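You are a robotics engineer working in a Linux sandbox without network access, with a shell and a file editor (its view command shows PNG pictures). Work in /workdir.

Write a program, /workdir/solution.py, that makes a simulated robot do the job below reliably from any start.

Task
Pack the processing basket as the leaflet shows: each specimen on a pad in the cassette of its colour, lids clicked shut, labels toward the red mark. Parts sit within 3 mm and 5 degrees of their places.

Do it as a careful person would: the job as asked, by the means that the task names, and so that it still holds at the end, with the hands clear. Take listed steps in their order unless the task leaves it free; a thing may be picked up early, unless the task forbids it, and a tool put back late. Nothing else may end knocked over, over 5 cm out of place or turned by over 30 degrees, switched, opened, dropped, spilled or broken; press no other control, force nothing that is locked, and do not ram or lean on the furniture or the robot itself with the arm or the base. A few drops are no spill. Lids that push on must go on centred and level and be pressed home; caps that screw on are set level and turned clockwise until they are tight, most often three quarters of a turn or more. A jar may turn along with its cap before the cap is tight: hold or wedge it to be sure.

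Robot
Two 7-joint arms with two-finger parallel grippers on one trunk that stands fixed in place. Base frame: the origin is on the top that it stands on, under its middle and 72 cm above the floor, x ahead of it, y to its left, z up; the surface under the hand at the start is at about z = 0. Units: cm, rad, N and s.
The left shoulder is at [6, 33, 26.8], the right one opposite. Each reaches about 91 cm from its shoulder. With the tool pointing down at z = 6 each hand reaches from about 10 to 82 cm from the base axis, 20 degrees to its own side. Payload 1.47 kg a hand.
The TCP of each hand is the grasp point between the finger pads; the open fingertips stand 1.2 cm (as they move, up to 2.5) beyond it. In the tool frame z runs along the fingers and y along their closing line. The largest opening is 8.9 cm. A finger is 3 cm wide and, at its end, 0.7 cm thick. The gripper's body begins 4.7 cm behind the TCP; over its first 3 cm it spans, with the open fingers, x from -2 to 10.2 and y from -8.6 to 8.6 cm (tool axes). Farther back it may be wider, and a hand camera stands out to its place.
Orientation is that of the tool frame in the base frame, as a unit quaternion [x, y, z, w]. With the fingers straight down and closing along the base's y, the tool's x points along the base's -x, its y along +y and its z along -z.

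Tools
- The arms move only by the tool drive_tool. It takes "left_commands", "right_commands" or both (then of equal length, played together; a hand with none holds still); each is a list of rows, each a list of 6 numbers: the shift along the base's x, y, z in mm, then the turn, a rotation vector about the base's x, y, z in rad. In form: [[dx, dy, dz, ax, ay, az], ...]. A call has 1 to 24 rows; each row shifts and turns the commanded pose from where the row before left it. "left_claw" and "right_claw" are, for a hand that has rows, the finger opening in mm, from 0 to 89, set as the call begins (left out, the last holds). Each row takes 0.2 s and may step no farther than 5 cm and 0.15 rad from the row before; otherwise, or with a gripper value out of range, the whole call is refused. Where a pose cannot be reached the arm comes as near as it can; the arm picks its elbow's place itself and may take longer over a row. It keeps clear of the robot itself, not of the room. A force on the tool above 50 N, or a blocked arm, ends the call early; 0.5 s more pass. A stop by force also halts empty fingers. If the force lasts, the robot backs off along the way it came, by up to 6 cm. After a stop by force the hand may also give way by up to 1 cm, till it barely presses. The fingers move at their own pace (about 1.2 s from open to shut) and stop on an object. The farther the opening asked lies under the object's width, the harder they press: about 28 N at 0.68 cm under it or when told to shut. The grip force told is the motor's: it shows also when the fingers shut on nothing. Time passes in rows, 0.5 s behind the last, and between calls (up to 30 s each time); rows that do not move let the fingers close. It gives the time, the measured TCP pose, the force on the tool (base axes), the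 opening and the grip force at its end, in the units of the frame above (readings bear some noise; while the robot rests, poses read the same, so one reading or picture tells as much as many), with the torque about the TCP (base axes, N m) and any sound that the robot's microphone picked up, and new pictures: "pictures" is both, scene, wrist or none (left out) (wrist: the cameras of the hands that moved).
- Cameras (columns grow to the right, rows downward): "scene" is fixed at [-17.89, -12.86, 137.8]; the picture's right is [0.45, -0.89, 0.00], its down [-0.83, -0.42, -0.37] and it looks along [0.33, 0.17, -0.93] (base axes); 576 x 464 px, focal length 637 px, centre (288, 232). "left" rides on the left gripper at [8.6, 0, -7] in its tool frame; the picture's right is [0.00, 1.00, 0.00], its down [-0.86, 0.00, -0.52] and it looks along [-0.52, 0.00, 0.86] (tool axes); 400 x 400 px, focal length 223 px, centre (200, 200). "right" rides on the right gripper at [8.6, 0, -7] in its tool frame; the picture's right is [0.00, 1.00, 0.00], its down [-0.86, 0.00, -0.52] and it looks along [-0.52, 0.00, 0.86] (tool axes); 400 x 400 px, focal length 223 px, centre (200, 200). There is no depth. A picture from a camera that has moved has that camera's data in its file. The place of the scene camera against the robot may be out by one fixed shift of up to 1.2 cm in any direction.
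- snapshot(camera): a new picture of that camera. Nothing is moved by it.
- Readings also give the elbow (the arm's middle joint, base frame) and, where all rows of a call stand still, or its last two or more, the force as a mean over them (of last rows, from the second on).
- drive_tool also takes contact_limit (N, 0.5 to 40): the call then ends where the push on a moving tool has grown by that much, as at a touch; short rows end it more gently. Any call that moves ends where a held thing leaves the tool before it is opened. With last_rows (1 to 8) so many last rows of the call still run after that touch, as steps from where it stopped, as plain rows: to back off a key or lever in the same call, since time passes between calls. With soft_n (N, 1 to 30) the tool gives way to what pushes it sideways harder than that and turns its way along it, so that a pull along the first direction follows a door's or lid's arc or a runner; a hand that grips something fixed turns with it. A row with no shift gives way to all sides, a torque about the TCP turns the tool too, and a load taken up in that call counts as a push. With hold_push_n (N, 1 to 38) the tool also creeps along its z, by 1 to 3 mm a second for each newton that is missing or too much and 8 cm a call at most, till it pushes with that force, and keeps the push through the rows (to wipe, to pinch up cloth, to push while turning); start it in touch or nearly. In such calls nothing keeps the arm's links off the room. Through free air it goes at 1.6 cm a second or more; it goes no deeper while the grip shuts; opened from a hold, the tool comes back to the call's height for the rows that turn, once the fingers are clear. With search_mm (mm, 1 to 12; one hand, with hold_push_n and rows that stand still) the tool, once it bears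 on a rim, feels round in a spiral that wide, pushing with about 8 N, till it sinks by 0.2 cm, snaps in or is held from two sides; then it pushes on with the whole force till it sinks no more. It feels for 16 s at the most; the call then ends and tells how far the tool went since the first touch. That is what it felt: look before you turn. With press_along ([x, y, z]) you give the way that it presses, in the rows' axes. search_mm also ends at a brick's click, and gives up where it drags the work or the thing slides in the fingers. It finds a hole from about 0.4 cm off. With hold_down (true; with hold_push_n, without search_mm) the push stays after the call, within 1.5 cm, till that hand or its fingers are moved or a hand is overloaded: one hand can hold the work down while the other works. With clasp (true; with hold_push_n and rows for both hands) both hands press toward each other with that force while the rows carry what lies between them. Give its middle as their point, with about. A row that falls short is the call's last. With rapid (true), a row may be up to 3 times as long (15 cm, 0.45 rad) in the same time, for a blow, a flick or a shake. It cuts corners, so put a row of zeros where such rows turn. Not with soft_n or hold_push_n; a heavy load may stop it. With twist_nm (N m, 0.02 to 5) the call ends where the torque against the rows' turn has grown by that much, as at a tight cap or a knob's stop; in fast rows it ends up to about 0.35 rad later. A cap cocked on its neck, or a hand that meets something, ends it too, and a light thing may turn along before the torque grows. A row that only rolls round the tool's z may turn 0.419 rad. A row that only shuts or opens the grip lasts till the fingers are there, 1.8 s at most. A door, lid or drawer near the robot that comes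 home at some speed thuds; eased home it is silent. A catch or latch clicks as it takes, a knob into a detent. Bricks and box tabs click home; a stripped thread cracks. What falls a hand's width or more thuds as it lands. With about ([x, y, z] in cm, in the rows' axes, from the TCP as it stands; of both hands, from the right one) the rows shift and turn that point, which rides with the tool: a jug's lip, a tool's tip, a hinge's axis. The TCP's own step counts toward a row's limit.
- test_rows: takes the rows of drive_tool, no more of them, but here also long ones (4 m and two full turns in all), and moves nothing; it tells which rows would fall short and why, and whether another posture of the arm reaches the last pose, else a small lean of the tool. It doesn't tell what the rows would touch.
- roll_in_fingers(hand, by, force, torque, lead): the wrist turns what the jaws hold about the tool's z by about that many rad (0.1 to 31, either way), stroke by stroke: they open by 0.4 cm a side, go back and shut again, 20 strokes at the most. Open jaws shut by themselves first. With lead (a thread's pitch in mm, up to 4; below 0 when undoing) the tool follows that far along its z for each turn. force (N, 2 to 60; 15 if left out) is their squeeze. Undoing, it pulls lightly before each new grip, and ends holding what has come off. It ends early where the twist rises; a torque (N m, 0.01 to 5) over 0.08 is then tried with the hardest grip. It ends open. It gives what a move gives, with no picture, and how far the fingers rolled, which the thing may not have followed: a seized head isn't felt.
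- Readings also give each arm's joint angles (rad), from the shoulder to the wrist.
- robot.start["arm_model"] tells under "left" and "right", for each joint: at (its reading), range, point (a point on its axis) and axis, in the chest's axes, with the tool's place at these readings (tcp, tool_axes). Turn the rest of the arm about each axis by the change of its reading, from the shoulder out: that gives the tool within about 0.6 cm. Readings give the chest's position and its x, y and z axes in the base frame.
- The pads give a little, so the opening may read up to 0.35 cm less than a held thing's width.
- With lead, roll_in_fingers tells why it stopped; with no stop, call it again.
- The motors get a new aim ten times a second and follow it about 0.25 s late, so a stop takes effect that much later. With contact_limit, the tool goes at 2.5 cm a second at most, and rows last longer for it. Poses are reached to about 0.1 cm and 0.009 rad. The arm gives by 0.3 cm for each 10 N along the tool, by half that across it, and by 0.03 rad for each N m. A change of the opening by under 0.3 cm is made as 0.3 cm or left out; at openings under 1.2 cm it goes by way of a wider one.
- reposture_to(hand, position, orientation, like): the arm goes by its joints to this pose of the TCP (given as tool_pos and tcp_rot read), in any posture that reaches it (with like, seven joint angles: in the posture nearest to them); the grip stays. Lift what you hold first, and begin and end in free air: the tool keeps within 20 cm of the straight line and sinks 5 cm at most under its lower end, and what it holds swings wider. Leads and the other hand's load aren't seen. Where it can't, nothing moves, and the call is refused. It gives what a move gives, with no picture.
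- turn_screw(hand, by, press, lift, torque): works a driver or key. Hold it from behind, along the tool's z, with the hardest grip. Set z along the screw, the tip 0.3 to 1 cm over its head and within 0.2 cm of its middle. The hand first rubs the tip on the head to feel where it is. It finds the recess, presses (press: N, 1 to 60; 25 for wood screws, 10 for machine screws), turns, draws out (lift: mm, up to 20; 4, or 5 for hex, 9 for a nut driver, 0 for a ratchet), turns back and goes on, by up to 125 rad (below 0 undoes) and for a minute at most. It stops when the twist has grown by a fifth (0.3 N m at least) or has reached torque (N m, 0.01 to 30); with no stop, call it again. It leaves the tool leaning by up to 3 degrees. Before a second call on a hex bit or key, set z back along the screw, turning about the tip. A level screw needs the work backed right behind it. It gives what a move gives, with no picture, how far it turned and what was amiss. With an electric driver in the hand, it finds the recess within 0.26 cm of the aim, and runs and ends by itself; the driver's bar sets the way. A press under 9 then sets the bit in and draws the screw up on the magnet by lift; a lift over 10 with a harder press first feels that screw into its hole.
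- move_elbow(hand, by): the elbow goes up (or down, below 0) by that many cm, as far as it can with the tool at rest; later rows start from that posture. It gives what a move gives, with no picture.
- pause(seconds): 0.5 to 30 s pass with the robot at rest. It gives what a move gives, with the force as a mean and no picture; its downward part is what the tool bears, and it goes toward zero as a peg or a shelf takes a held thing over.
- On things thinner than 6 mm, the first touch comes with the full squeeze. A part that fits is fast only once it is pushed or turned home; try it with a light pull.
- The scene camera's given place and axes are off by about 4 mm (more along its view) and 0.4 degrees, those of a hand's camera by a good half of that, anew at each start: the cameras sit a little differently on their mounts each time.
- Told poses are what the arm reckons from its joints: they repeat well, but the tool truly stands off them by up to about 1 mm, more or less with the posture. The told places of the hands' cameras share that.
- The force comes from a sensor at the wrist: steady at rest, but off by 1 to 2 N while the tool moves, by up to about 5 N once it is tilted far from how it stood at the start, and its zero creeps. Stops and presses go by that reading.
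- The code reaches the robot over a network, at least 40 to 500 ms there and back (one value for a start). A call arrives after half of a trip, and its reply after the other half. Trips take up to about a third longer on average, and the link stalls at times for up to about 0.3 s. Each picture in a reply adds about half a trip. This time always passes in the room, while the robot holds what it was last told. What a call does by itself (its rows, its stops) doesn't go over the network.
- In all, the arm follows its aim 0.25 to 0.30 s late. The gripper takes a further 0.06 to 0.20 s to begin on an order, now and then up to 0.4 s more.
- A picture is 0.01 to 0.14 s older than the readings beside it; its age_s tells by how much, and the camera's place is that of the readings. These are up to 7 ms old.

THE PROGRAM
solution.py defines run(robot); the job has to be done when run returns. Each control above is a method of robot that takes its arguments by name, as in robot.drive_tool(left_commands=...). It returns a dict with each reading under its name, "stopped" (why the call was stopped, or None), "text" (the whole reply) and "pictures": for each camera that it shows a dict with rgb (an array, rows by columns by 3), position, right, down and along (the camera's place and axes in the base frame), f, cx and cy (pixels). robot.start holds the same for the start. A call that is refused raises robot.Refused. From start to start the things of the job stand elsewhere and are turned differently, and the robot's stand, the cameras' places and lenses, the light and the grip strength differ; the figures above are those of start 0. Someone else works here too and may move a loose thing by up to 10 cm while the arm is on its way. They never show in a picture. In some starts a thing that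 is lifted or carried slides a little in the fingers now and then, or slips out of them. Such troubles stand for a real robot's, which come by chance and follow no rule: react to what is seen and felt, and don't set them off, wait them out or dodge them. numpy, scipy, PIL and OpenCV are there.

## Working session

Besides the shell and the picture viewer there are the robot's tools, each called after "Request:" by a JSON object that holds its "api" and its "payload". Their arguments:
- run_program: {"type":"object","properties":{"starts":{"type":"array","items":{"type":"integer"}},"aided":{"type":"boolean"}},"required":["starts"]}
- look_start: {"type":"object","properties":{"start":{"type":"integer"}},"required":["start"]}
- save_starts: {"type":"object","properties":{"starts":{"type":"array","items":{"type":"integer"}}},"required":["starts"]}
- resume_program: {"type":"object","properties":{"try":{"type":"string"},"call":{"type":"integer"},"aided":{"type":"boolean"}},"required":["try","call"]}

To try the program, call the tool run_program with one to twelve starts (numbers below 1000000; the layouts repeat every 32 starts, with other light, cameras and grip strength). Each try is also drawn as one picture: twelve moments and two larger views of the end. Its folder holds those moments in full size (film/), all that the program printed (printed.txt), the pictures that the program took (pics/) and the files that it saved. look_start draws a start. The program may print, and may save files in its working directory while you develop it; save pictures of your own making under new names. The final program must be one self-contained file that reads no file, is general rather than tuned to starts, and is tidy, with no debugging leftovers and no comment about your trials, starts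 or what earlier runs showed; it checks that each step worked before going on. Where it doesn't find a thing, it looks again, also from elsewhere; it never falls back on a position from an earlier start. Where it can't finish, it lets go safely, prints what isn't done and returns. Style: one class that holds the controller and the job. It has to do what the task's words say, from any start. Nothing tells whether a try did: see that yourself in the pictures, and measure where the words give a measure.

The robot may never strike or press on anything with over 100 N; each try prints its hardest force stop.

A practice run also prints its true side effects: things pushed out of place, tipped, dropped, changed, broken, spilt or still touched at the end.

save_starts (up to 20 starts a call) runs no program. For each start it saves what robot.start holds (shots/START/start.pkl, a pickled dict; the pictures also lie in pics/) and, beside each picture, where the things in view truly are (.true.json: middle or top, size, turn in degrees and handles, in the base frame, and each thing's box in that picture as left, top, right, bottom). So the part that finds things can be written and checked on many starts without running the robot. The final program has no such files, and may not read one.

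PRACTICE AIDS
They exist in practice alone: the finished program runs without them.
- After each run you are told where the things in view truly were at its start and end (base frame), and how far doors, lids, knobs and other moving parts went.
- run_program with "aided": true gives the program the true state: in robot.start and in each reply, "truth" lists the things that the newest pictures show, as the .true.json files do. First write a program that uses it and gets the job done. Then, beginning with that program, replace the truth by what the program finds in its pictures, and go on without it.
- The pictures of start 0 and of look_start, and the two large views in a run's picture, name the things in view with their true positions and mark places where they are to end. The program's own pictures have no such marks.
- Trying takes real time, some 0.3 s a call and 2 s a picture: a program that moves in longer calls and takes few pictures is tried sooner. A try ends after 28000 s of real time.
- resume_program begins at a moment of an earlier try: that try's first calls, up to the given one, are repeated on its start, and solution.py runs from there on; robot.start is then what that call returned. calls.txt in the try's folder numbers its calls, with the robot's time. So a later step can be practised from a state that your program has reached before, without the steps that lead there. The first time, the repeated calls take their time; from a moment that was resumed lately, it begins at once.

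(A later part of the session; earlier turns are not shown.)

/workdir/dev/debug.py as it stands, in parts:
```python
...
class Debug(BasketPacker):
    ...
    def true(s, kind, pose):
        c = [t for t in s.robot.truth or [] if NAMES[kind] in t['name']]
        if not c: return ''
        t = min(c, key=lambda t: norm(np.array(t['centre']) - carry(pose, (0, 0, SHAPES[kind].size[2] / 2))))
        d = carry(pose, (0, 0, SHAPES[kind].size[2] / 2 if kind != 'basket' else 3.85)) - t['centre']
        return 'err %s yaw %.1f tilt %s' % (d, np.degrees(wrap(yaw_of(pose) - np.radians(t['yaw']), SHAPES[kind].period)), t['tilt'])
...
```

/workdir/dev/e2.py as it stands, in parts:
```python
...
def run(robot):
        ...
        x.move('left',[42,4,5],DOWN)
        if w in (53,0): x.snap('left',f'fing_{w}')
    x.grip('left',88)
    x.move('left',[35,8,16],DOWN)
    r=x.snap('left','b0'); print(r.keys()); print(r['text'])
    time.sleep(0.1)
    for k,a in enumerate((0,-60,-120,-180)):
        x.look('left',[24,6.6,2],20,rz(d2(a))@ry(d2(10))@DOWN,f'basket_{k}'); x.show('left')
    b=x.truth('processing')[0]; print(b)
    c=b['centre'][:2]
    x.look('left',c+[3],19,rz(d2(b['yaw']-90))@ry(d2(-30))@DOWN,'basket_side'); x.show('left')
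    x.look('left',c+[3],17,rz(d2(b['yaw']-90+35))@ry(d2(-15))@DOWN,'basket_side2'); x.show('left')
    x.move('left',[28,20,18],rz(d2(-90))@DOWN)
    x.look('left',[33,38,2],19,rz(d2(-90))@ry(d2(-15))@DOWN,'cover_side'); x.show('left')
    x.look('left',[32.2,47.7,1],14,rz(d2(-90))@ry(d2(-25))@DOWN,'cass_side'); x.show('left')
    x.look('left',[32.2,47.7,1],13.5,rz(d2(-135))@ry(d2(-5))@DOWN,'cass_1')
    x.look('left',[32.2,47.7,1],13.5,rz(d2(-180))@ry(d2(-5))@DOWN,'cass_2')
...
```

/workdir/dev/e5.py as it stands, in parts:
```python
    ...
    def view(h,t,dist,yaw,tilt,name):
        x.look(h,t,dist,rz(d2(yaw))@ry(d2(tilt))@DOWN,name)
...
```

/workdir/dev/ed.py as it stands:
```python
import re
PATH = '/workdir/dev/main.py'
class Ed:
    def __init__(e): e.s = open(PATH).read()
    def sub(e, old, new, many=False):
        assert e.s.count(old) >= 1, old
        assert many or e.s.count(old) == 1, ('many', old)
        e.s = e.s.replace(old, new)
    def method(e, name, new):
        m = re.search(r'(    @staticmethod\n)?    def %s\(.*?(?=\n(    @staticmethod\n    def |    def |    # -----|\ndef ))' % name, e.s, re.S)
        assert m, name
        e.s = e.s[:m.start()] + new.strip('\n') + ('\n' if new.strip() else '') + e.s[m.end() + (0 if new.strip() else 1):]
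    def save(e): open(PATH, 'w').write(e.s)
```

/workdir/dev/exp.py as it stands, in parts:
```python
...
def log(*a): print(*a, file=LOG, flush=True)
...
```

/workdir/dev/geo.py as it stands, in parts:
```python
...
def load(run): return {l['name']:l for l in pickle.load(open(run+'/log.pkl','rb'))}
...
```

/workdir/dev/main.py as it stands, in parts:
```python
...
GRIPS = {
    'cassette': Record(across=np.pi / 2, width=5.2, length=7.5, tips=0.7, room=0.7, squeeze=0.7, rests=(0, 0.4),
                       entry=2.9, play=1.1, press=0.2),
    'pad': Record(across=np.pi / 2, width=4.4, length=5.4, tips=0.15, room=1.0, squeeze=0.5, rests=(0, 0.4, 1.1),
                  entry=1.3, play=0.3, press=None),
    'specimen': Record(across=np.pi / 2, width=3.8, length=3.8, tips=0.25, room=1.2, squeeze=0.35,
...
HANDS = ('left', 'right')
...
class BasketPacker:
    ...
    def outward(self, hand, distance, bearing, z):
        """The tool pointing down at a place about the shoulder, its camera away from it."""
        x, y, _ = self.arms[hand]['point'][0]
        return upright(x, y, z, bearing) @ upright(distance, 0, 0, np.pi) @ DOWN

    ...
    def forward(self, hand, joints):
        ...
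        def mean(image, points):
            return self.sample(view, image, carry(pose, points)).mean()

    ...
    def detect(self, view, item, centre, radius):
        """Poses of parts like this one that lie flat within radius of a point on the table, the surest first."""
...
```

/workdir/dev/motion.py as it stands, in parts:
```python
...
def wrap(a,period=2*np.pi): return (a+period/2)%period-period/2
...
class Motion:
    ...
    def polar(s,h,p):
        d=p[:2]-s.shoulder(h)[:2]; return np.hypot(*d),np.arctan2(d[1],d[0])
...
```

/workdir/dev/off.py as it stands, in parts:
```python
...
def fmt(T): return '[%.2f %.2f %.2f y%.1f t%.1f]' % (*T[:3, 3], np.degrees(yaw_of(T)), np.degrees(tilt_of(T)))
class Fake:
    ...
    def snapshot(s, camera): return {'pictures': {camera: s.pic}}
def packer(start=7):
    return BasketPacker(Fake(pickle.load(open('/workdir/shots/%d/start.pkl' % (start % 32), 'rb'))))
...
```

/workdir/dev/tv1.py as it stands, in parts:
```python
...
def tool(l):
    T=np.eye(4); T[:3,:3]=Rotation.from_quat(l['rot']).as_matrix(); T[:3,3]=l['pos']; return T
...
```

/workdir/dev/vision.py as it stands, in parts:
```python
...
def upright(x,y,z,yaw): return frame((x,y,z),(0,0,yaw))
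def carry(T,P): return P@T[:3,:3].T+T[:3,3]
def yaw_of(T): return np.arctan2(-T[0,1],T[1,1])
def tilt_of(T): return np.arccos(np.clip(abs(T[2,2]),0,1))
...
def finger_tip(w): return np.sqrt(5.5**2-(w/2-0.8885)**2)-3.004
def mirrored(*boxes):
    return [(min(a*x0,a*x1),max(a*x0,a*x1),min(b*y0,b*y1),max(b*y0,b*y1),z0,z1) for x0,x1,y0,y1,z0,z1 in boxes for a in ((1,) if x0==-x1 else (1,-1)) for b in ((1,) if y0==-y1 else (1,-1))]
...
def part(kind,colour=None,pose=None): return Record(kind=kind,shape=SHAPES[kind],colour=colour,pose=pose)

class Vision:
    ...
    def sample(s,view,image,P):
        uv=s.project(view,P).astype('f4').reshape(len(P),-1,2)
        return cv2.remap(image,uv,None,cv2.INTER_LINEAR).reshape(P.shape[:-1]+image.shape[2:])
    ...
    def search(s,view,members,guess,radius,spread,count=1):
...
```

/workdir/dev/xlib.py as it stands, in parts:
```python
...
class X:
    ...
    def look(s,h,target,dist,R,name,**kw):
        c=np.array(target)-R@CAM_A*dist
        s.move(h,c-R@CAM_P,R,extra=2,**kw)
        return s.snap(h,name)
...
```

```bash
cd /workdir; cat runs/015_*/log.txt | grep "REFUSED" | grep -v " 27\.[0-9]\]\| 16\. \]" | sed 's/.*nothing moved//' | sort -u | python3 -c "
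import sys,re
sys.path.insert(0,'dev')
from off import *
b=packer(0)
for l in sys.stdin:
    m=[np.array(x.split(),float) for x in re.findall(r'\[([^\]]*)\]',l)]; h=l.split()[0]
    P=[b.forward(h,j)[0] for j in np.linspace(m[2],m[1],21)]
    if b.polar(h,P[-1])[0]<15 or tilt_of(P[0])>0.3: continue
    print(h,m[0],'j5 %.1f'%m[1][4],'tilt max %.2f ends %.2f %.2f'%(max(map(tilt_of,P)),tilt_of(P[0]),tilt_of(P[-1])),'zmin %.1f'%min(p[2,3] for p in P),'rmin %.1f'%min(b.polar(h,p)[0] for p in P),'pole %.1f'%min(norm(p[:2,3]) for p in P))
" | head -50
```

```text
left [12.9 -5.4 13. ] j5 3.0 tilt max 0.21 ends 0.04 0.06 zmin 10.7 rmin 24.3 pole 15.7
left [17.8  3.7 13. ] j5 3.0 tilt max 0.19 ends 0.01 0.08 zmin 14.0 rmin 17.0 pole 17.4
left [19.9  7.8 13. ] j5 3.0 tilt max 0.14 ends 0.02 0.01 zmin 12.5 rmin 23.2 pole 22.4
left [21.7 10.3 13. ] j5 -3.0 tilt max 0.28 ends 0.11 0.05 zmin 13.3 rmin 25.9 pole 24.4
left [21.7 10.4 13. ] j5 -3.0 tilt max 0.21 ends 0.04 0.05 zmin 13.1 rmin 24.3 pole 24.4
left [24.5 -8.7 17.1] j5 -0.7 tilt max 0.84 ends 0.04 0.84 zmin 13.9 rmin 23.3 pole 25.2
left [24.5 -8.7 17.1] j5 -0.7 tilt max 0.84 ends 0.04 0.84 zmin 13.9 rmin 23.3 pole 25.2
left [24.5 -8.7 17.1] j5 2.4 tilt max 0.83 ends 0.02 0.83 zmin 16.9 rmin 22.1 pole 27.8
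left [24.5 -8.7 17.1] j5 2.4 tilt max 0.83 ends 0.02 0.83 zmin 16.9 rmin 22.1 pole 27.8
left [24.5 -8.7 17.1] j5 -3.0 tilt max 0.74 ends 0.02 0.74 zmin 15.2 rmin 22.1 pole 25.4
left [24.5 -8.7 17.1] j5 -3.0 tilt max 0.74 ends 0.02 0.74 zmin 15.2 rmin 22.1 pole 25.4
left [26.3  9.6 13. ] j5 3.0 tilt max 0.19 ends 0.04 0.08 zmin 13.2 rmin 24.4 pole 29.7
left [26.4  9.8 13. ] j5 -3.0 tilt max 0.09 ends 0.05 0.08 zmin 14.1 rmin 23.3 pole 28.1
left [29.9  0.3 13. ] j5 -3.0 tilt max 0.19 ends 0.08 0.06 zmin 13.2 rmin 23.9 pole 29.9
left [30.   7.1 13. ] j5 -3.0 tilt max 0.12 ends 0.02 0.08 zmin 13.9 rmin 23.4 pole 29.9
left [34.3 12.3 13. ] j5 -3.0 tilt max 0.14 ends 0.03 0.07 zmin 13.1 rmin 18.0 pole 33.8
left [35.7  1.  13. ] j5 -3.0 tilt max 0.19 ends 0.03 0.05 zmin 12.2 rmin 23.4 pole 33.1
left [44.  17.1 13. ] j5 -3.0 tilt max 0.15 ends 0.02 0.06 zmin 13.2 rmin 28.0 pole 45.8
right [  5.3 -12.   13. ] j5 0.0 tilt max 0.06 ends 0.06 0.04 zmin 14.2 rmin 22.3 pole 11.9
right [ 35.7 -12.7  28. ] j5 -3.0 tilt max 0.25 ends 0.08 0.06 zmin 13.0 rmin 12.7 pole 39.2
right [ 35.7 -12.7  28. ] j5 3.0 tilt max 0.25 ends 0.15 0.07 zmin 14.8 rmin 14.6 pole 37.4
right [ 35.7 -12.7  28. ] j5 3.0 tilt max 0.26 ends 0.22 0.06 zmin 13.4 rmin 13.4 pole 34.6
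right [ 40.6 -40.8  13. ] j5 -3.0 tilt max 0.13 ends 0.02 0.08 zmin 15.9 rmin 28.0 pole 33.3
right [ 42.6 -19.4  14. ] j5 3.0 tilt max 0.20 ends 0.02 0.20 zmin 13.6 rmin 28.0 pole 34.4
right [ 42.8 -19.5  14. ] j5 3.0 tilt max 0.20 ends 0.02 0.20 zmin 13.6 rmin 28.0 pole 34.4
right [12.4 -5.2 13.9] j5 3.0 tilt max 0.16 ends 0.03 0.04 zmin 12.7 rmin 23.4 pole 13.7
right [12.5 -5.1 13.1] j5 3.0 tilt max 0.26 ends 0.06 0.03 zmin 13.0 rmin 20.6 pole 13.7
right [14.5  0.4 13. ] j5 -3.0 tilt max 0.11 ends 0.02 0.05 zmin 13.7 rmin 23.4 pole 15.6
right [14.5  0.5 13.9] j5 3.0 tilt max 0.11 ends 0.02 0.05 zmin 13.7 rmin 23.4 pole 14.2
right [15.   2.6 13.9] j5 3.0 tilt max 0.15 ends 0.05 0.05 zmin 12.4 rmin 23.7 pole 18.1
right [15.   2.7 13. ] j5 -3.0 tilt max 0.19 ends 0.06 0.05 zmin 12.4 rmin 24.7 pole 13.2
right [18.  -2.8 14. ] j5 -3.0 tilt max 0.17 ends 0.04 0.13 zmin 11.9 rmin 24.4 pole 15.3
right [18.2 -2.9 13. ] j5 -3.0 tilt max 0.10 ends 0.02 0.03 zmin 10.9 rmin 23.4 pole 18.9
right [21.6 -2.8 13. ] j5 3.0 tilt max 0.14 ends 0.03 0.05 zmin 13.0 rmin 23.4 pole 23.8
right [24.2 -2.  13.9] j5 3.0 tilt max 0.23 ends 0.11 0.03 zmin 12.7 rmin 25.9 pole 24.4
right [29.5  6.5 14. ] j5 3.0 tilt max 0.14 ends 0.02 0.05 zmin 13.6 rmin 23.4 pole 30.5
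right [29.6  6.5 13. ] j5 -3.0 tilt max 0.14 ends 0.04 0.06 zmin 12.8 rmin 23.6 pole 30.3
right [29.7 -0.5 13.9] j5 3.0 tilt max 0.24 ends 0.06 0.06 zmin 13.4 rmin 20.2 pole 30.1
right [29.9  9.3 13. ] j5 -3.0 tilt max 0.29 ends 0.08 0.04 zmin 11.4 rmin 22.7 pole 27.0
right [30.1  9.1 13. ] j5 -3.0 tilt max 0.27 ends 0.06 0.04 zmin 11.4 rmin 24.7 pole 29.8
right [32.2  8.  13.9] j5 3.0 tilt max 0.28 ends 0.04 0.04 zmin 11.4 rmin 24.3 pole 29.2
right [35.2  0.4 13. ] j5 -3.0 tilt max 0.25 ends 0.04 0.06 zmin 13.2 rmin 24.4 pole 35.4
right [35.3 -8.5 13. ] j5 -3.0 tilt max 0.14 ends 0.02 0.06 zmin 14.8 rmin 28.0 pole 33.3
right [37.4  2.1 13. ] j5 3.0 tilt max 0.26 ends 0.04 0.05 zmin 13.2 rmin 24.3 pole 37.1
right [37.5  2.2 14. ] j5 -3.0 tilt max 0.27 ends 0.04 0.06 zmin 12.9 rmin 17.3 pole 37.4
```

```bash
cd /workdir; sed -n 184,215p runs/015_start4/log.txt | cut -c1-215; grep -h TOUCH runs/015_start27/log.txt | cut -c1-150 | head -12
```

```text
  hover #324 8:lid right (0, 0) cost 0.0 [28.25 -3.98 13.00 y-129.7 t0.0] [ 0.9 -0.2 -0.   2.6  0.   0.8  0. ]
  v69 detect lid None 13 ['[22.32 -16.40 1.10 y-5.1 t0.0]']
  v69 inspect False False (21/60)
  v72 examine 8:lid [28.25 -3.98 0.00 y-39.7 t0.0] -> [28.24 -3.98 -0.01 y-39.6 t0.4] err [ 0.04  0.02 -0.01] yaw 0.4 tilt 0 8s
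  hover #331 8:lid right (0, 0) cost 0.0 [28.24 -3.98 13.00 y-129.6 t0.0] [ 0.9 -0.2 -0.   2.6 -0.   0.8  0. ]
  v72 detect lid None 13 ['[22.30 -16.39 1.10 y-5.1 t0.0]']
  v72 inspect False False (22/60)
  v75 examine 8:lid [28.24 -3.98 0.00 y-39.6 t0.0] -> [28.23 -3.99 -0.06 y-39.6 t0.6] err [ 0.03  0.02 -0.06] yaw 0.4 tilt 0 8s
  hover #338 8:lid right (0, 0) cost 0.0 [28.23 -3.99 13.00 y-129.6 t0.0] [ 1.  -0.2 -0.1  2.6 -0.   0.8  0.1]
  v75 detect lid None 13 ['[22.29 -16.40 1.10 y-5.1 t0.0]']
  v75 inspect False False (21/60)
  v78 examine 8:lid [28.23 -3.99 0.00 y-39.6 t0.0] -> [28.25 -3.98 -0.02 y-39.7 t0.2] err [ 0.05  0.02 -0.02] yaw 0.3 tilt 0 8s
  hover #345 8:lid right (0, 0) cost 0.0 [28.25 -3.98 13.00 y-129.7 t0.0] [ 1.  -0.2 -0.1  2.6 -0.   0.8  0.1]
  v78 detect lid None 13 ['[22.31 -16.40 1.10 y-5.1 t0.0]']
  v78 inspect False False (21/60)
  v81 examine 8:lid [28.25 -3.98 0.00 y-39.7 t0.0] -> [28.24 -3.98 -0.04 y-39.7 t0.2] err [ 0.04  0.02 -0.04] yaw 0.3 tilt 0 8s
  hover #352 8:lid right (0, 0) cost 0.0 [28.24 -3.98 13.00 y-129.7 t0.0] [ 1.  -0.2 -0.1  2.6 -0.   0.8  0.1]
  v81 detect lid None 13 ['[22.30 -16.40 1.10 y-5.1 t0.0]']
  v81 inspect False False (23/60)
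  v84 examine 8:lid [28.24 -3.98 0.00 y-39.7 t0.0] -> [28.21 -4.00 -0.10 y-39.7 t0.1] err [ 0.01  0.   -0.1 ] yaw 0.3 tilt 0 9s
  hover #359 8:lid right (0, 0) cost 0.0 [28.21 -4.00 13.00 y-129.7 t0.0] [ 1.  -0.2 -0.1  2.6 -0.   0.8  0.1]
  v84 detect lid None 13 ['[22.27 -16.41 1.10 y-5.1 t0.0]']
  v84 inspect False False (22/60)
  v87 examine 8:lid [28.21 -4.00 0.00 y-39.7 t0.0] -> [28.25 -3.96 0.03 y-39.6 t0.6] err [0.05 0.04 0.03] yaw 0.4 tilt 0 7s
  hover #366 8:lid right (0, 0) cost 0.0 [28.25 -3.96 13.00 y-129.6 t0.0] [ 1.  -0.2 -0.1  2.6 -0.   0.8  0.1]
  v87 detect lid None 13 ['[22.31 -16.38 1.10 y-5.1 t0.0]']
  v87 inspect False False (13/60)
  v90 examine 8:lid [28.25 -3.96 0.00 y-39.6 t0.0] -> [28.26 -3.96 -0.00 y-39.7 t0.3] err [ 0.06  0.04 -0.  ] yaw 0.3 tilt 0 9s
  hover #373 8:lid right (0, 0) cost 0.0 [28.26 -3.96 13.00 y-129.7 t0.0] [ 1.  -0.2 -0.1  2.6 -0.   0.8  0.1]
  v90 detect lid None 13 ['[22.32 -16.37 1.10 y-5.1 t0.0]']
  v90 inspect False False (21/60)
  v93 examine 8:lid [28.26 -3.96 0.00 y-39.7 t0.0] -> [28.26 -3.96 0.08 y-39.7 t1.0] err [0.06 0.04 0.08] yaw 0.3 tilt 0 9s
  #66 drive left t 108.8 [35.68, 7.4, 4.72] F [0.0, 0.0, 0.6] w 5.22 21.5 q [ 0.6  0.1  0.1  2.5 -0.   0.5  2.6]  stopped in row 18 (left hand): TOUCH
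  #101 drive left t 165.9 [27.85, 4.89, 4.77] F [-0.1, 0.1, 0.9] w 5.22 21.6 q [ 0.6  0.4  0.4  2.1  2.9 -0.7  3. ]  stopped in row 19 (left hand): TO
  #149 drive right t 244.2 [35.82, 6.81, 5.9] F [-0.4, -0.9, 1.0] w 4.4 15.5 q [ 0.7  0.9  0.5  1.4  2.7 -1.  -0.6]  stopped in row 9 (right hand): TO
  #180 drive right t 286.5 [28.07, 4.24, 5.87] F [-0.3, -0.9, 0.9] w 4.4 16.1 q [ 0.9  0.2  0.1  2.4 -0.   0.6 -0.8]  stopped in row 9 (right hand): T
  #208 drive right t 318.8 [35.81, 7.03, 6.08] F [-0.2, -0.8, 0.1] w 3.77 17.1 q [ 1.   0.4 -0.   2.  -0.1  0.8  2.3]  stopped in row 8 (right hand): 
  #236 drive right t 354.5 [28.18, 4.19, 5.92] F [-0.4, -1.0, 0.4] w 3.81 8.4 q [ 0.9  0.2  0.1  2.4 -0.   0.6 -0.8]  stopped in row 9 (right hand): T
  #263 drive right t 392.5 [35.92, 6.75, 5.83] F [0.0, -1.2, 1.0] w 5.22 21.2 q [ 0.9  0.3  0.1  2.1 -0.   0.7 -0.9]  stopped in row 9 (right hand): T
  #273 drive right t 405.3 [35.95, 6.77, 6.34] F [0.1, -0.9, 0.6] w 0.0 21.7 q [ 0.8  0.3  0.1  2.1 -0.   0.7 -0.9]  stopped in row 8 (right hand): TO
  #314 drive right t 449.4 [28.06, 4.29, 5.85] F [0.1, -1.2, 0.6] w 5.22 21.9 q [ 1.   0.2  0.1  2.4 -0.   0.6 -0.8]  stopped in row 10 (right hand): 
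  #324 drive right t 462.1 [28.05, 4.14, 6.35] F [0.1, -1.0, 0.5] w 0.0 22.1 q [ 0.9  0.2  0.1  2.4 -0.   0.6 -0.8]  stopped in row 8 (right hand): TO
  #351 drive left t 500.2 [31.93, 6.25, 10.0] F [-1.0, -0.2, -0.4] w 8.25 22.0 q [ 0.6 -0.1  0.2  2.6  0.1  0.7 -2.1]  stopped in row 7 (left hand): T
  #353 drive left t 502.8 [31.93, 6.32, 10.04] F [0.4, -0.7, -1.0] w 8.25 21.6 q [ 0.6 -0.1  0.2  2.6  0.1  0.7 -2.1]  stopped in row 5 (left hand): T
```

```bash
cd /workdir; grep -B3 "close_on failed" runs/015_start4/log.txt | cut -c1-200 | head -16; grep -A16 "== 9:tier" runs/015_start27/log.txt | cut -c1-200 | tail -13;  grep -h "lower .*\(tier\|cover\)" runs/015_*/log.txt | cut -c1-100
```

```text
  v26 both [21.35 -20.49 1.04 y87.8 t0.7] err [-0.05  0.01 -0.06] yaw -0.2 tilt 0 (86/88)
  #105 drive right t 169.7 [21.42, -20.56, 3.85] F [0.4, -1.3, 3.6] w 3.51 2.0 q [ 2.3 -0.1 -1.6  2.7  3.  -0.4 -2.3]   
  #106 drive right t 171.5 [21.42, -20.54, 3.86] F [-0.2, 0.2, 0.1] w 5.36 0.0 q [ 2.3 -0.  -1.6  2.7  3.  -0.4 -2.3]   
  close_on failed #107 3:pad (86/88)
--
  v231 inspect [28.20 -4.02 0.02 y-39.2 t0.5] err [ 0.   -0.02  0.02] yaw 0.8 tilt 0 (60/60)
  v232 both [28.19 -4.00 0.01 y-39.2 t0.3] err [-0.01  0.    0.01] yaw 0.8 tilt 0 (120/120)
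  #1000 drive left t 1638.5 [28.22, -4.06, 4.15] F [-1.5, 0.3, -0.3] w 6.2 0.0 q [ 0.9  0.2  0.2  2.4 -0.1  0.5 -1.2]  stopped in row 2 (left hand): TOUCH 
  close_on failed #1001 17:lid (120/120)
--
  v233 inspect [28.19 -4.00 -0.01 y-39.2 t0.4] err [-0.01  0.   -0.01] yaw 0.8 tilt 0 (60/60)
  v234 both [28.16 -4.02 0.08 y-39.2 t0.7] err [-0.04 -0.02  0.08] yaw 0.8 tilt 0 (120/120)
  #1009 drive left t 1647.7 [28.23, -3.99, 4.11] F [0.2, 0.3, -1.0] w 6.16 0.1 q [ 0.8  0.2  0.2  2.4 -0.1  0.5 -1.2]  stopped in row 2 (left hand): TOUCH 
  close_on failed #1010 17:lid (120/120)
--
  v235 inspect [28.21 -3.99 -0.02 y-39.2 t0.1] err [ 0.01  0.   -0.02] yaw 0.8 tilt 0 (60/60)
  v71 inspect [42.73 28.37 0.49 y-86.6 t0.0] err [ 0.03 -0.03  0.09] yaw 0.4 tilt 0 (212/212)
  v72 both [42.73 28.37 0.50 y-86.6 t0.0] err [ 0.03 -0.03  0.1 ] yaw 0.4 tilt 0 (423/423)
  #340 drive left t 486.7 [42.73, 28.39, 2.96] F [0.2, 0.5, -0.2] w 8.25 22.2 q [ 0.1  0.1 -0.   2.6  0.   0.4 -1.4]   
  v73 hold 9:tier [0.01 -0.01 -0.16 y0.1 t0.1] err [-0.   -0.05  0.1 ] yaw 0.5 tilt 0 (172/172)
  v73 basket True [31.85 6.21 -0.06 y-162.0 t0.7] err [ 0.09  0.04 -0.11] yaw 0.0 tilt 0 (84/115)
  v74 hold 9:tier [0.02 -0.02 -0.10 y0.0 t0.1] err [ 0.03 -0.04  0.17] yaw 0.3 tilt 1 (186/186)
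  v74 entry basket [0.00 0.00 0.00 y0.0 t0.0] err [ 0.09  0.04 -0.11] yaw 0.0 tilt 0 (0/0)
  #351 drive left t 500.2 [31.93, 6.25, 10.0] F [-1.0, -0.2, -0.4] w 8.25 22.0 q [ 0.6 -0.1  0.2  2.6  0.1  0.7 -2.1]  stopped in row 7 (left hand): TOUCH 
  #353 drive left t 502.8 [31.93, 6.32, 10.04] F [0.4, -0.7, -1.0] w 8.25 21.6 q [ 0.6 -0.1  0.2  2.6  0.1  0.7 -2.1]  stopped in row 5 (left hand): TOUCH 
  #355 drive left t 505.6 [31.92, 6.25, 10.0] F [-0.3, -0.1, -1.8] w 8.25 21.6 q [ 0.6 -0.1  0.2  2.6  0.1  0.7 -2.1]  stopped in row 5 (left hand): TOUCH 
  #360 drive left t 515.7 [31.84, 6.25, 6.56] F [0.4, -0.3, -1.9] w 8.25 22.1 q [ 0.6 -0.   0.2  2.6  0.   0.6 -2. ]  stopped in row 4 (left hand): TOUCH 
  lower 9:tier True 15 [-0.08 -0.03  0.19]
  #361 drive left t 516.9 [31.85, 6.25, 6.56] F [0.3, -0.1, -0.1] w 8.88 0.0 q [ 0.6 -0.   0.2  2.6  0.   0.6 -2. ]   
  lower 9:tier True 17 [-0.03 -0.13  0.11]
  lower 18:cover True 17 [-0.13 -0.1   0.03]
  lower 9:tier True 12 [ 0.05 -0.17  0.06]
  lower 18:cover True 17 [-0.01 -0.13  0.15]
  lower 9:tier True 6 [-0.04  0.    0.14]
  lower 18:cover True 5 [ 0.04 -0.03  0.01]
  lower 9:tier True 15 [-0.08 -0.03  0.19]
  lower 18:cover True 5 [-0.02 -0.04 -0.04]
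  lower 9:tier True 25 [0.06 0.09 0.22]
  lower 9:tier True 15 [0.07 0.05 0.14]
  lower 9:tier True 6 [-0.02 -0.03  0.05]
  lower 18:cover True 6 [ 0.02 -0.03  0.06]
```

```bash
cd /workdir; cat dev/top.py; sed -n 52,66p runs/015_start4/log.txt | cut -c1-200; python3 -c "
import pickle,cv2
s=pickle.load(open('shots/25/start.pkl','rb'));print(s['left_tool_pos'],s['right_tool_pos'])
import numpy as np
p=s['pictures']
a=cv2.resize(p['scene']['rgb'],None,fx=800/464,fy=800/464)
cv2.imwrite('/tmp/a.png',np.hstack([a,np.vstack([p['left']['rgb'],p['right']['rgb']])])[...,::-1])"
```

```text
import pickle, cv2, numpy as np, sys
ims = []
for s in map(int, sys.argv[1:]):
    p = pickle.load(open('/workdir/shots/%d/start.pkl' % s, 'rb'))['pictures']['scene']
    k = 2.1
    X, Y = np.meshgrid(np.arange(110, -25, -1 / k), np.arange(100, -100, -1 / k), indexing='ij')
    D = np.dstack([X, Y, 0 * X]) - p['position']
    z = D @ p['along']; u = p['cx'] + p['f'] * (D @ p['right']) / z; v = p['cy'] + p['f'] * (D @ p['down']) / z
    im = cv2.remap(p['rgb'][..., ::-1], u.astype('f4'), v.astype('f4'), cv2.INTER_LINEAR).copy()
    for y in range(-80, 81, 20):
        for x in range(0, 101, 20): cv2.circle(im, (int((100 - y) * k), int((110 - x) * k)), 1 + (x == 0 or y == 0), (0, 0, 255), -1)
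    cv2.putText(im, str(s), (5, 20), 0, 0.7, (0, 255, 255), 2); ims.append(im)
cv2.imwrite('/tmp/a.png', np.vstack([np.hstack(ims[i:i + 3]) for i in range(0, len(ims), 3)]))
== 3:pad teal #88 t=141.4 real=320
  v24 detect pad teal 30 ['[21.41 -20.56 1.10 y84.0 t0.0]', '[20.73 -36.58 1.10 y84.0 t0.0]', '[21.17 -28.58 1.10 y84.0 t0.0]', '[20.51 -44.40 1.10 y84.0 t0.0]']
  hover #98 3:pad right (0, 0) cost 0.0 [21.41 -20.56 13.00 y174.0 t0.0] [ 1.1 -0.3 -0.3  2.6  3.  -0.8 -2.2]
  #99 drive right t 161.9 [21.43, -20.53, 13.05] F [0.1, 0.0, 0.1] w 5.4 0.1 q [ 1.1 -0.3 -0.3  2.6  3.  -0.8 -2.2]   
  v25 inspect [21.35 -20.49 1.02 y88.0 t0.9] err [-0.05  0.02 -0.08] yaw 0.0 tilt 0 (44/44)
  v26 both [21.35 -20.49 1.04 y87.8 t0.7] err [-0.05  0.01 -0.06] yaw -0.2 tilt 0 (86/88)
  #105 drive right t 169.7 [21.42, -20.56, 3.85] F [0.4, -1.3, 3.6] w 3.51 2.0 q [ 2.3 -0.1 -1.6  2.7  3.  -0.4 -2.3]   
  #106 drive right t 171.5 [21.42, -20.54, 3.86] F [-0.2, 0.2, 0.1] w 5.36 0.0 q [ 2.3 -0.  -1.6  2.7  3.  -0.4 -2.3]   
  close_on failed #107 3:pad (86/88)
  hover #110 3:pad right (0, 0) cost 0.0 [21.35 -20.49 13.00 y177.8 t0.0] [ 1.1 -0.3 -0.3  2.6  3.  -0.8 -2.3]
  v27 inspect [21.40 -20.07 1.03 y86.0 t0.7] err [-0.   -0.07 -0.07] yaw 0.0 tilt 0 (44/44)
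  v28 both [21.40 -20.04 1.05 y86.1 t0.5] err [ 0.   -0.04 -0.05] yaw 0.1 tilt 0 (88/88)
  #116 drive right t 184.4 [21.42, -20.06, 3.6] F [-0.1, -0.1, 0.5] w 4.4 16.0 q [ 2.5 -0.1 -1.8  2.7  2.9 -0.4 -2.1]   
  #118 REFUSED reposture_to it found no way there; nothing moved right [12.5 -5.1 13.1] [ 0.   0.1  1.4  2.3  3.  -0.8 -1.3] from [ 1.8 -0.4 -0.8  2.6  2.7 -0.9 -1.8]
  #120 REFUSED reposture_to it found no way there; nothing moved right [ 40.6 -12.8  27.4] [ 0.5 -0.7 -0.1  2.8  1.   0.4 -1. ] from [ 0.7 -0.5 -0.3  2.7  1.9 -0.2 -1.9]
[46.49, 44.45, 25.2] [50.44, -0.34, 31.81]
```

View /tmp/a.png

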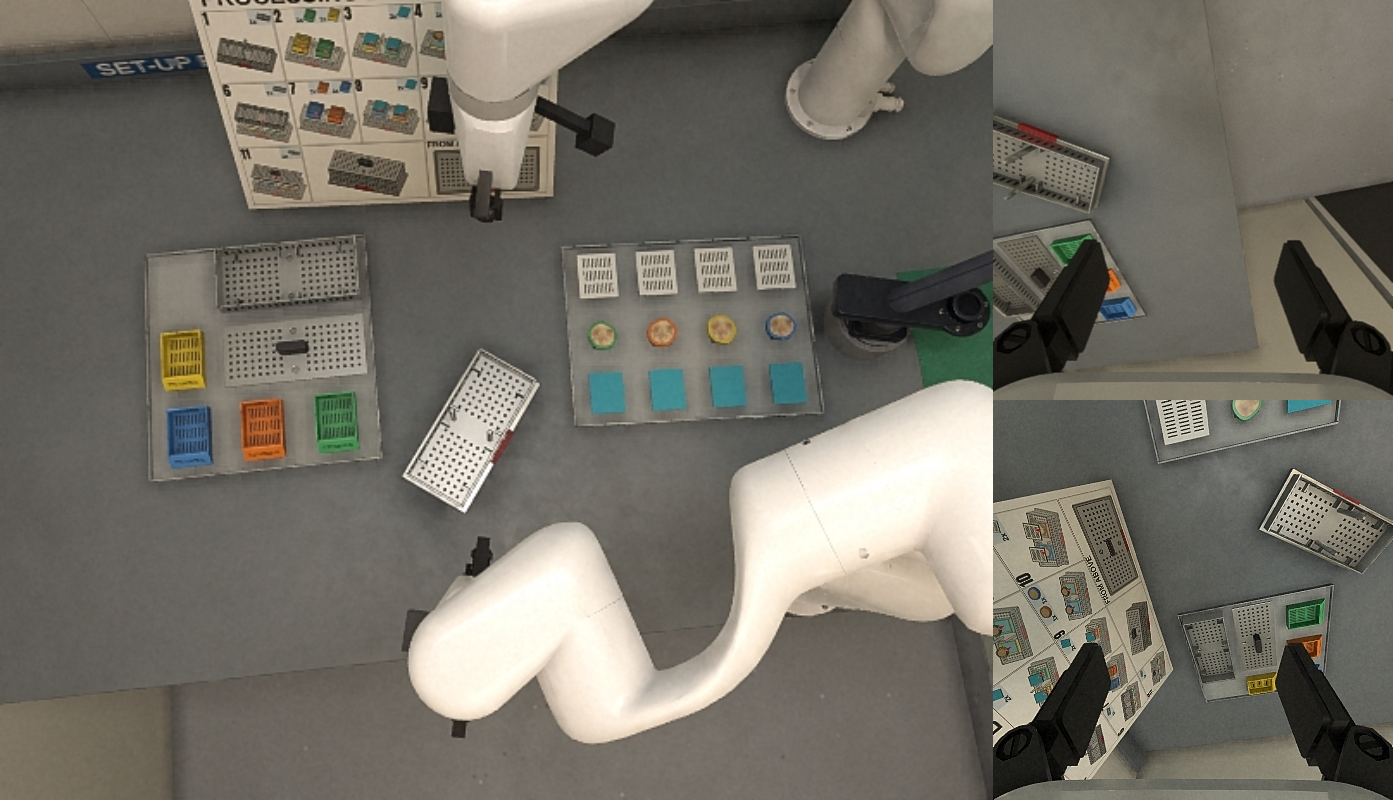

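```bash
cd /workdir; python3 - <<'E'
import glob,re,numpy as np
np.set_printoptions(precision=2,suppress=True,linewidth=200)
R={}
for f in glob.glob('runs/015_*/log.txt'):
    seat=None;holds=[]
    for l in open(f):
        if ' seat [' in l: seat=l
        if ' hold ' in l: hold=l
        if l.startswith('  TRUE') and 'None' not in l:
            k=l.split()[1].split(':')[1]; t=np.array(re.findall(r'\[([^\]]*)\]',l)[0].split(),float)
            m=re.findall(r'\[([^\]]*)\]',seat); s=np.array(m[0].split()[:3],float)
            if abs(t[:3]).max()<1: R.setdefault(k,[]).append(np.r_[t,s])
for k,v in R.items():
    v=np.array(v); print(k,len(v),'true mean',v[:,:5].mean(0),'sd',v[:,:5].std(0),'max',np.linalg.norm(v[:,:3],axis=1).max().round(2),'| meas mean',v[:,5:].mean(0),'sd',v[:,5:].std(0),'| diff sd',(v[:,5:7]-v[:,:2]).std(0))
v=np.array(R['specimen']); print(v[np.argsort(-np.linalg.norm(v[:,:2],axis=1))[:8]])
E
```

```text
cassette 31 true mean [-0.    0.01  0.05  0.03  0.  ] sd [0.06 0.07 0.   0.31 0.  ] max 0.21 | meas mean [0.   0.01 0.07] sd [0.04 0.04 0.03] | diff sd [0.07 0.05]
pad 28 true mean [-0.    0.02  0.03  0.32  6.43] sd [ 0.07  0.08  0.    0.66 33.4 ] max 0.23 | meas mean [ 0.   -0.    0.01] sd [0.05 0.05 0.04] | diff sd [0.07 0.1 ]
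specimen 28 true mean [ 0.01  0.04  0.02 -0.11  0.  ] sd [0.11 0.11 0.05 0.49 0.  ] max 0.34 | meas mean [0.01 0.   0.  ] sd [0.06 0.09 0.  ] | diff sd [0.06 0.07]
tier 7 true mean [-0.02 -0.03 -0.1   0.14  0.  ] sd [0.06 0.06 0.   0.35 0.  ] max 0.17 | meas mean [ 0.06 -0.04  0.1 ] sd [0.03 0.04 0.04] | diff sd [0.08 0.07]
lid 13 true mean [0.01 0.02 0.14 0.23 0.  ] sd [0.12 0.07 0.05 0.58 0.  ] max 0.31 | meas mean [0.03 0.01 0.1 ] sd [0.04 0.02 0.03] | diff sd [0.1  0.07]
cover 5 true mean [ 0.02  0.02 -0.1  -0.2   0.  ] sd [0.08 0.06 0.   0.4  0.  ] max 0.17 | meas mean [ 0.06 -0.03  0.02] sd [0.05 0.06 0.04] | diff sd [0.12 0.1 ]
[[ 0.26  0.21  0.08  0.    0.    0.12  0.06  0.  ]
 [-0.02  0.27 -0.02 -1.    0.   -0.06  0.19  0.  ]
 [ 0.23 -0.13  0.08  0.    0.    0.13 -0.12  0.  ]
 [-0.23  0.09  0.08  1.    0.   -0.12  0.11  0.  ]
 [-0.24 -0.03  0.08 -1.    0.   -0.12 -0.04  0.  ]
 [ 0.11  0.2   0.08  0.    0.    0.03  0.11  0.  ]
 [ 0.03  0.22  0.08  0.    0.    0.03  0.02  0.  ]
 [-0.   -0.22 -0.02  0.    0.    0.02 -0.16  0.  ]]
```

```bash
cd /workdir; cat > /tmp/e.py <<'E'
import sys; sys.path.insert(0,'/workdir/dev')
from ed import Ed
e=Ed()
e.sub('''    def look(self, hand):
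        """A white-balanced picture of the hand's camera, with maps of its dark marks and its colours."""
        picture = self.robot.snapshot(camera=hand)['pictures'][hand]
''','''    def look(self, camera):
        """A white-balanced picture with maps of its dark marks and its colours."""
        picture = self.robot.snapshot(camera=camera)['pictures'][camera]
''')
e.sub('''        half, tip = self.state[hand + '_width'] / 2, finger_tip(self.state[hand + '_width'])
        gripper = mirrored((-1.5, 1.5, half - 0.1, half + 1.1, tip - 5, tip), (-2, 2, half + 0.4, 8, -6, tip - 3.2))
        return Record(rgb=rgb, maps=maps, told=told, eye=told @ self.mount[hand], lens=lens, tool=self.tool(hand),
                      gripper=np.array(gripper + [(-2, 6.8, -9, 9, -9, -6.6)]))
''','''        view = Record(rgb=rgb, maps=maps, told=told, eye=told, lens=lens)
        if camera in HANDS:
            half, tip = self.width(camera) / 2, finger_tip(self.width(camera))
            fingers = mirrored((-1.5, 1.5, half - 0.1, half + 1.1, tip - 5, tip), (-2, 2, half + 0.4, 8, -6, tip - 3.2))
            view.eye, view.tool = told @ self.mount[camera], self.tool(camera)
            view.gripper = np.array(fingers + [(-2, 6.8, -9, 9, -9, -6.6)])
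        return view
''')
e.sub('''    def joints(self, hand):
''','''    def width(self, hand):
        return self.state[hand + '_WIDTH']

    def joints(self, hand):
''')
e.sub("self.state[hand + '_width']","self.width(hand)",True)
e.sub("self.state[item.hand + '_width']","self.width(item.hand)",True)
e.sub("_WIDTH","_width")
e.save()
E
python3 /tmp/e.py; cat > /tmp/t.py <<'E'
import sys,json; sys.path.insert(0,'/workdir/dev')
from off import *
for s in range(32):
    b=packer(s); b.robot.pic=b.robot.start['pictures']['scene']; v=b.look('scene')
    T=json.load(open(f'shots/{s}/pics/000_scene.true.json')); T=T if isinstance(T,list) else T['things']
    t0=time.time(); out=[]
    for kind,cols,name in (('pad',['teal'],'biopsy'),('cassette',['yellow','green','blue','orange'],'large')):
        C=np.array([t['centre'][:2] for t in T if name in t['name']])
        for c in cols:
            m=b.search([v],[part(kind,c)],upright(45,0,GRIPS[kind].rests[-1]),60,np.pi/2,5)
            out.append(c[0]+':'+','.join('%.1f%s'%(sc,'' if norm(C-p[:2,3],axis=1).min()<3 else '!(%d %d)'%tuple(p[:2,3])) for sc,p in m if sc>0.45))
    print(s,' '.join(out),'%.1fs'%(time.time()-t0))
E
python3 /tmp/t.py
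```

```text
0 t:1.0,1.0,1.0,1.0 y:0.9 g:0.9,0.6!(12 -59),0.6!(26 -47),0.5!(30 -52) b:0.9 o:1.0 0.5s
1 t:1.0,1.0,1.0,1.0 y:1.0 g:1.0,0.8!(8 -60),0.6!(41 -55),0.6!(33 -63),0.5!(34 -57) b:0.9 o:1.0 0.5s
2 t:1.0,1.0,1.0,1.0 y:0.9 g:1.0 b:0.8 o:1.0 0.5s
3 t:1.0,1.0,1.0,1.0 y:0.9 g:0.9,0.6!(35 -46) b:0.8 o:0.9 0.5s
4 t:1.0,0.9 y:0.7 g:1.0 b:0.9 o:0.9 0.6s
5 t:1.0,1.0,1.0,1.0 y:0.8 g:0.8 b:0.7 o:0.8 0.5s
6 t:1.0,1.0,0.7 y:1.0 g:1.0 b:1.0 o:1.0 0.5s
7 t:1.0,1.0,1.0,0.9 y:0.9 g:0.9,0.5!(31 -56),0.5!(26 -55) b:0.8 o:0.9 0.5s
8 t:0.9,0.9,0.8 y:0.5,0.5!(36 45) g:0.7!(31 -60),0.6,0.6!(25 25),0.5!(12 -60),0.5!(26 -62) b:0.5,0.5!(26 45) o:0.7!(26 32) 0.5s
9 t:0.6 y:0.9 g:1.0,0.5!(22 -70),0.5!(0 -70) b:0.9 o:1.0 0.5s
10 t:1.0,1.0,1.0,1.0 y:0.9 g:1.0,0.5!(30 -60),0.5!(15 -62) b:0.9 o:1.0 0.5s
11 t:1.0,1.0 y:0.7 g:0.7 b:0.7 o:0.7 0.5s
12 t:1.0,1.0,1.0,0.9 y: g:1.0 b:1.0 o:1.0 0.5s
13 t:1.0,1.0,1.0,1.0 y:1.0 g:1.0,0.5!(42 -55),0.5!(19 -58) b:0.7 o:1.0 0.5s
14 t:1.0,1.0,1.0,1.0 y:1.0 g:0.5!(27 -55) b: o:0.6 0.5s
15 t:1.0,1.0,1.0,1.0 y:0.8 g:0.9,0.7!(31 -50) b:0.8 o:0.9 0.5s
16 t:1.0,1.0,1.0,1.0 y:0.9 g:1.0,0.6!(28 -62),0.6!(29 -58),0.5!(35 -56) b:0.9 o:1.0 0.5s
17 t:1.0,1.0,1.0,1.0 y:0.9 g:0.9,0.5!(17 -59),0.5!(30 -58) b:0.8 o:0.9 0.5s
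18 t:1.0,1.0,1.0,1.0 y:1.0 g:1.0,0.5!(34 -56),0.5!(16 -58),0.5!(36 -63) b:0.9 o:1.0 0.5s
19 t:1.0,1.0,1.0,1.0 y:0.9 g:1.0 b:0.9 o:1.0 0.5s
20 t:1.0,1.0,1.0,1.0 y:0.9 g:0.9 b:0.8 o:1.0 0.5s
21 t: y:0.8 g:0.9,0.6!(5 -70),0.5!(25 -72),0.5!(12 -70) b:0.8 o:0.9 0.5s
22 t:1.0,1.0 y:0.9 g:0.9 b:0.8,0.5!(83 20) o:1.0 0.5s
23 t:1.0,1.0,1.0,1.0 y:0.9 g:1.0,0.5!(16 -54) b:0.9 o:1.0 0.5s
24 t:1.0,1.0 y:0.9 g:1.0,0.7!(-7 -59),0.6!(18 -63),0.5!(16 -68) b:0.9 o:1.0 0.5s
25 t:1.0,1.0,1.0,1.0 y:1.0 g:1.0,0.8!(-8 3),0.7!(-13 3) b:1.0 o:1.0 0.5s
26 t:1.0,1.0,1.0,1.0 y: g:1.0,0.5!(42 -57),0.5!(28 -59),0.5!(46 -71) b: o:0.5 0.5s
27 t:1.0,1.0,1.0,1.0 y:1.0 g:1.0,0.5!(35 -57),0.5!(37 -65),0.5!(22 -58) b:0.8 o:1.0 0.5s
28 t:1.0,1.0,1.0,1.0 y:0.7 g:0.7 b:0.7 o:0.8 0.5s
29 t:1.0,1.0,1.0,1.0 y:0.9 g:0.9,0.5!(38 -57) b:0.8,0.6!(78 29),0.6!(76 49) o:1.0 0.5s
30 t:1.0,1.0,1.0,1.0 y:0.9 g:1.0,0.6!(22 -53),0.5!(33 -54),0.5!(26 -54) b:0.9 o:0.9 0.5s
31 t:1.0,1.0,0.6 y:0.9 g:0.9,0.5!(-5 -60) b:0.8,0.5!(85 34) o:1.0 0.5s
```

```bash
cd /workdir; cat > /tmp/e.py <<'E'
import sys; sys.path.insert(0,'/workdir/dev')
from ed import Ed
e=Ed()
e.sub('''        self.basket = None
        self.packed''','''        self.bench = None
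        self.basket = None
        self.packed''')
e.sub('''    def find_basket(self):''','''    def find_bench(self):
        """Lays a frame between the tray of the pads and that of the cassettes, with y toward the latter.
        A tray that the scene camera does not show is looked for in front of its arm."""
        view = self.look('scene')

        def middle(hand, kind, colours):
            spots = [pose[:2, 3] for colour in colours
                     for pose in self.detect(view, part(kind, colour), (45, 0), 60)[:4 // len(colours)]]
            return np.median(spots or [self.outward(hand, 18, 0, 0)[:2, 3]], 0)

        right, left = middle('right', 'pad', ['teal']), middle('left', 'cassette', ['yellow', 'blue', 'orange'])
        self.bench = upright(*(left + right) / 2, 0, np.arctan2(right[0] - left[0], left[1] - right[1]))

    def find_basket(self):''')
e.save()
E
python3 /tmp/e.py; cat > /tmp/t.py <<'E'
import sys,json; sys.path.insert(0,'/workdir/dev')
from off import *
ims=[]
for s in range(32):
    b=packer(s); b.robot.pic=b.robot.start['pictures']['scene']; b.find_bench(); v=b.look('scene')
    T=[]
    for f in glob.glob(f'shots/{s}/pics/*.true.json'):
        d=json.load(open(f)); T+=d if isinstance(d,list) else d['things']
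    P=carry(inv(b.bench),[t['centre'] for t in T]); y=[t['yaw'] for t in T if 'biopsy' in t['name']][0]
    print(s,fmt(b.bench),'err %.0f'%np.degrees(wrap(yaw_of(b.bench)-np.radians(y+90))),P.min(0)[:2].round(),P.max(0)[:2].round(),'B',P[[i for i,t in enumerate(T) if 'processing' in t['name']][0],:2].round())
    k=1.25
    X,Y=np.meshgrid(np.arange(75,-35,-1/k),np.arange(90,-75,-1/k),indexing='ij')
    im=np.dstack([b.sample(v,c,carry(b.bench,np.dstack([X,Y,0*X]))) for c in cv2.split(v.rgb)])[...,::-1].clip(0,255).astype('u1').copy()
    cv2.rectangle(im,(int((90-52)*k),int((75-40)*k)),(int((90+62)*k),int(95*k)),(0,0,255)); cv2.putText(im,str(s),(3,14),0,0.5,(0,255,255),1); ims.append(im)
ims+=[0*im]*3
cv2.imwrite('/tmp/a.png',np.vstack([np.hstack(ims[i:i+7]) for i in range(0,35,7)]))
E
python3 /tmp/t.py
```

```text
0 [22.18 18.65 0.00 y-3.4 t0.0] err -2 [ -1. -47.] [20. 34.] B [ 6. -5.]
1 [25.48 6.83 0.00 y4.8 t0.0] err -1 [ -2. -46.] [20. 35.] B [-2. -5.]
2 [21.62 11.39 0.00 y2.9 t0.0] err -2 [ -1. -46.] [20. 35.] B [ 3. -5.]
3 [21.27 19.07 0.00 y7.4 t0.0] err 1 [ -1. -46.] [20. 34.] B [ 3. -5.]
4 [22.77 6.29 0.00 y-3.3 t0.0] err -1 [ -3. -51.] [21. 33.] B [-3. -9.]
5 [21.35 14.14 0.00 y3.0 t0.0] err -1 [ -1. -46.] [20. 34.] B [ 7. -4.]
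6 [24.85 3.98 0.00 y-7.0 t0.0] err -1 [ -1. -48.] [20. 33.] B [ 8. -5.]
7 [21.63 10.84 0.00 y-2.0 t0.0] err -2 [ -1. -46.] [20. 37.] B [ 2. -4.]
8 [25.22 0.24 0.00 y-2.3 t0.0] err -1 [ -3. -41.] [18. 40.] B [7. 2.]
9 [26.62 -2.30 0.00 y-4.9 t0.0] err 7 [ -9. -48.] [19. 33.] B [-8. -3.]
10 [22.13 4.12 0.00 y-1.6 t0.0] err -2 [ -0. -46.] [21. 34.] B [ 7. -3.]
11 [23.82 16.15 0.00 y-4.8 t0.0] err -3 [ -1. -50.] [21. 30.] B [ -1. -10.]
12 [25.48 -5.34 0.00 y-3.7 t0.0] err -3 [ -3. -46.] [18. 40.] B [-2. -0.]
13 [24.96 6.60 0.00 y6.2 t0.0] err -1 [ -3. -45.] [19. 35.] B [ 4. -0.]
14 [29.78 6.94 0.00 y-13.0 t0.0] err -3 [ -6. -44.] [15. 37.] B [ 5. -3.]
15 [23.75 15.46 0.00 y-2.0 t0.0] err 3 [ -1. -49.] [20. 34.] B [ 3. -5.]
16 [21.91 6.36 0.00 y3.1 t0.0] err -3 [ -0. -45.] [21. 34.] B [ 6. -5.]
17 [19.89 7.33 0.00 y-1.4 t0.0] err -0 [  0. -46.] [21. 35.] B [ 5. -4.]
18 [22.42 8.72 0.00 y1.8 t0.0] err -1 [ -1. -48.] [20. 35.] B [-1. -8.]
19 [24.72 0.28 0.00 y-2.6 t0.0] err -2 [ -1. -46.] [21. 34.] B [ 4. -6.]
20 [25.86 7.58 0.00 y-1.5 t0.0] err -1 [ -1. -47.] [20. 37.] B [ 6. -2.]
21 [26.86 -1.56 0.00 y-5.2 t0.0] err 2 [ -4. -52.] [20. 30.] B [ 6. -6.]
22 [23.68 -1.84 0.00 y-8.5 t0.0] err 2 [ -4. -50.] [20. 30.] B [-4. -8.]
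23 [24.77 9.38 0.00 y-7.7 t0.0] err -4 [ -0. -45.] [21. 36.] B [ 7. -4.]
24 [25.64 6.66 0.00 y-7.8 t0.0] err -1 [ -1. -49.] [20. 33.] B [-0. -9.]
25 [55.46 18.97 0.00 y-78.9 t0.0] err 0 [ -3. -47.] [19. 33.] B [-3. -5.]
26 [26.41 2.61 0.00 y4.5 t0.0] err -4 [ -2. -42.] [19. 28.] B [6. 2.]
27 [23.20 6.68 0.00 y0.9 t0.0] err -2 [ -1. -45.] [20. 35.] B [ 9. -1.]
28 [23.30 5.50 0.00 y-2.2 t0.0] err -1 [ -2. -46.] [20. 35.] B [ 1. -6.]
29 [24.83 6.15 0.00 y2.8 t0.0] err -1 [ -1. -46.] [21. 34.] B [-1. -4.]
30 [24.11 11.71 0.00 y-1.6 t0.0] err -1 [ -1. -46.] [20. 34.] B [ 1. -4.]
31 [26.25 5.80 0.00 y-7.0 t0.0] err -0 [ -1. -51.] [20. 31.] B [  6. -10.]
```

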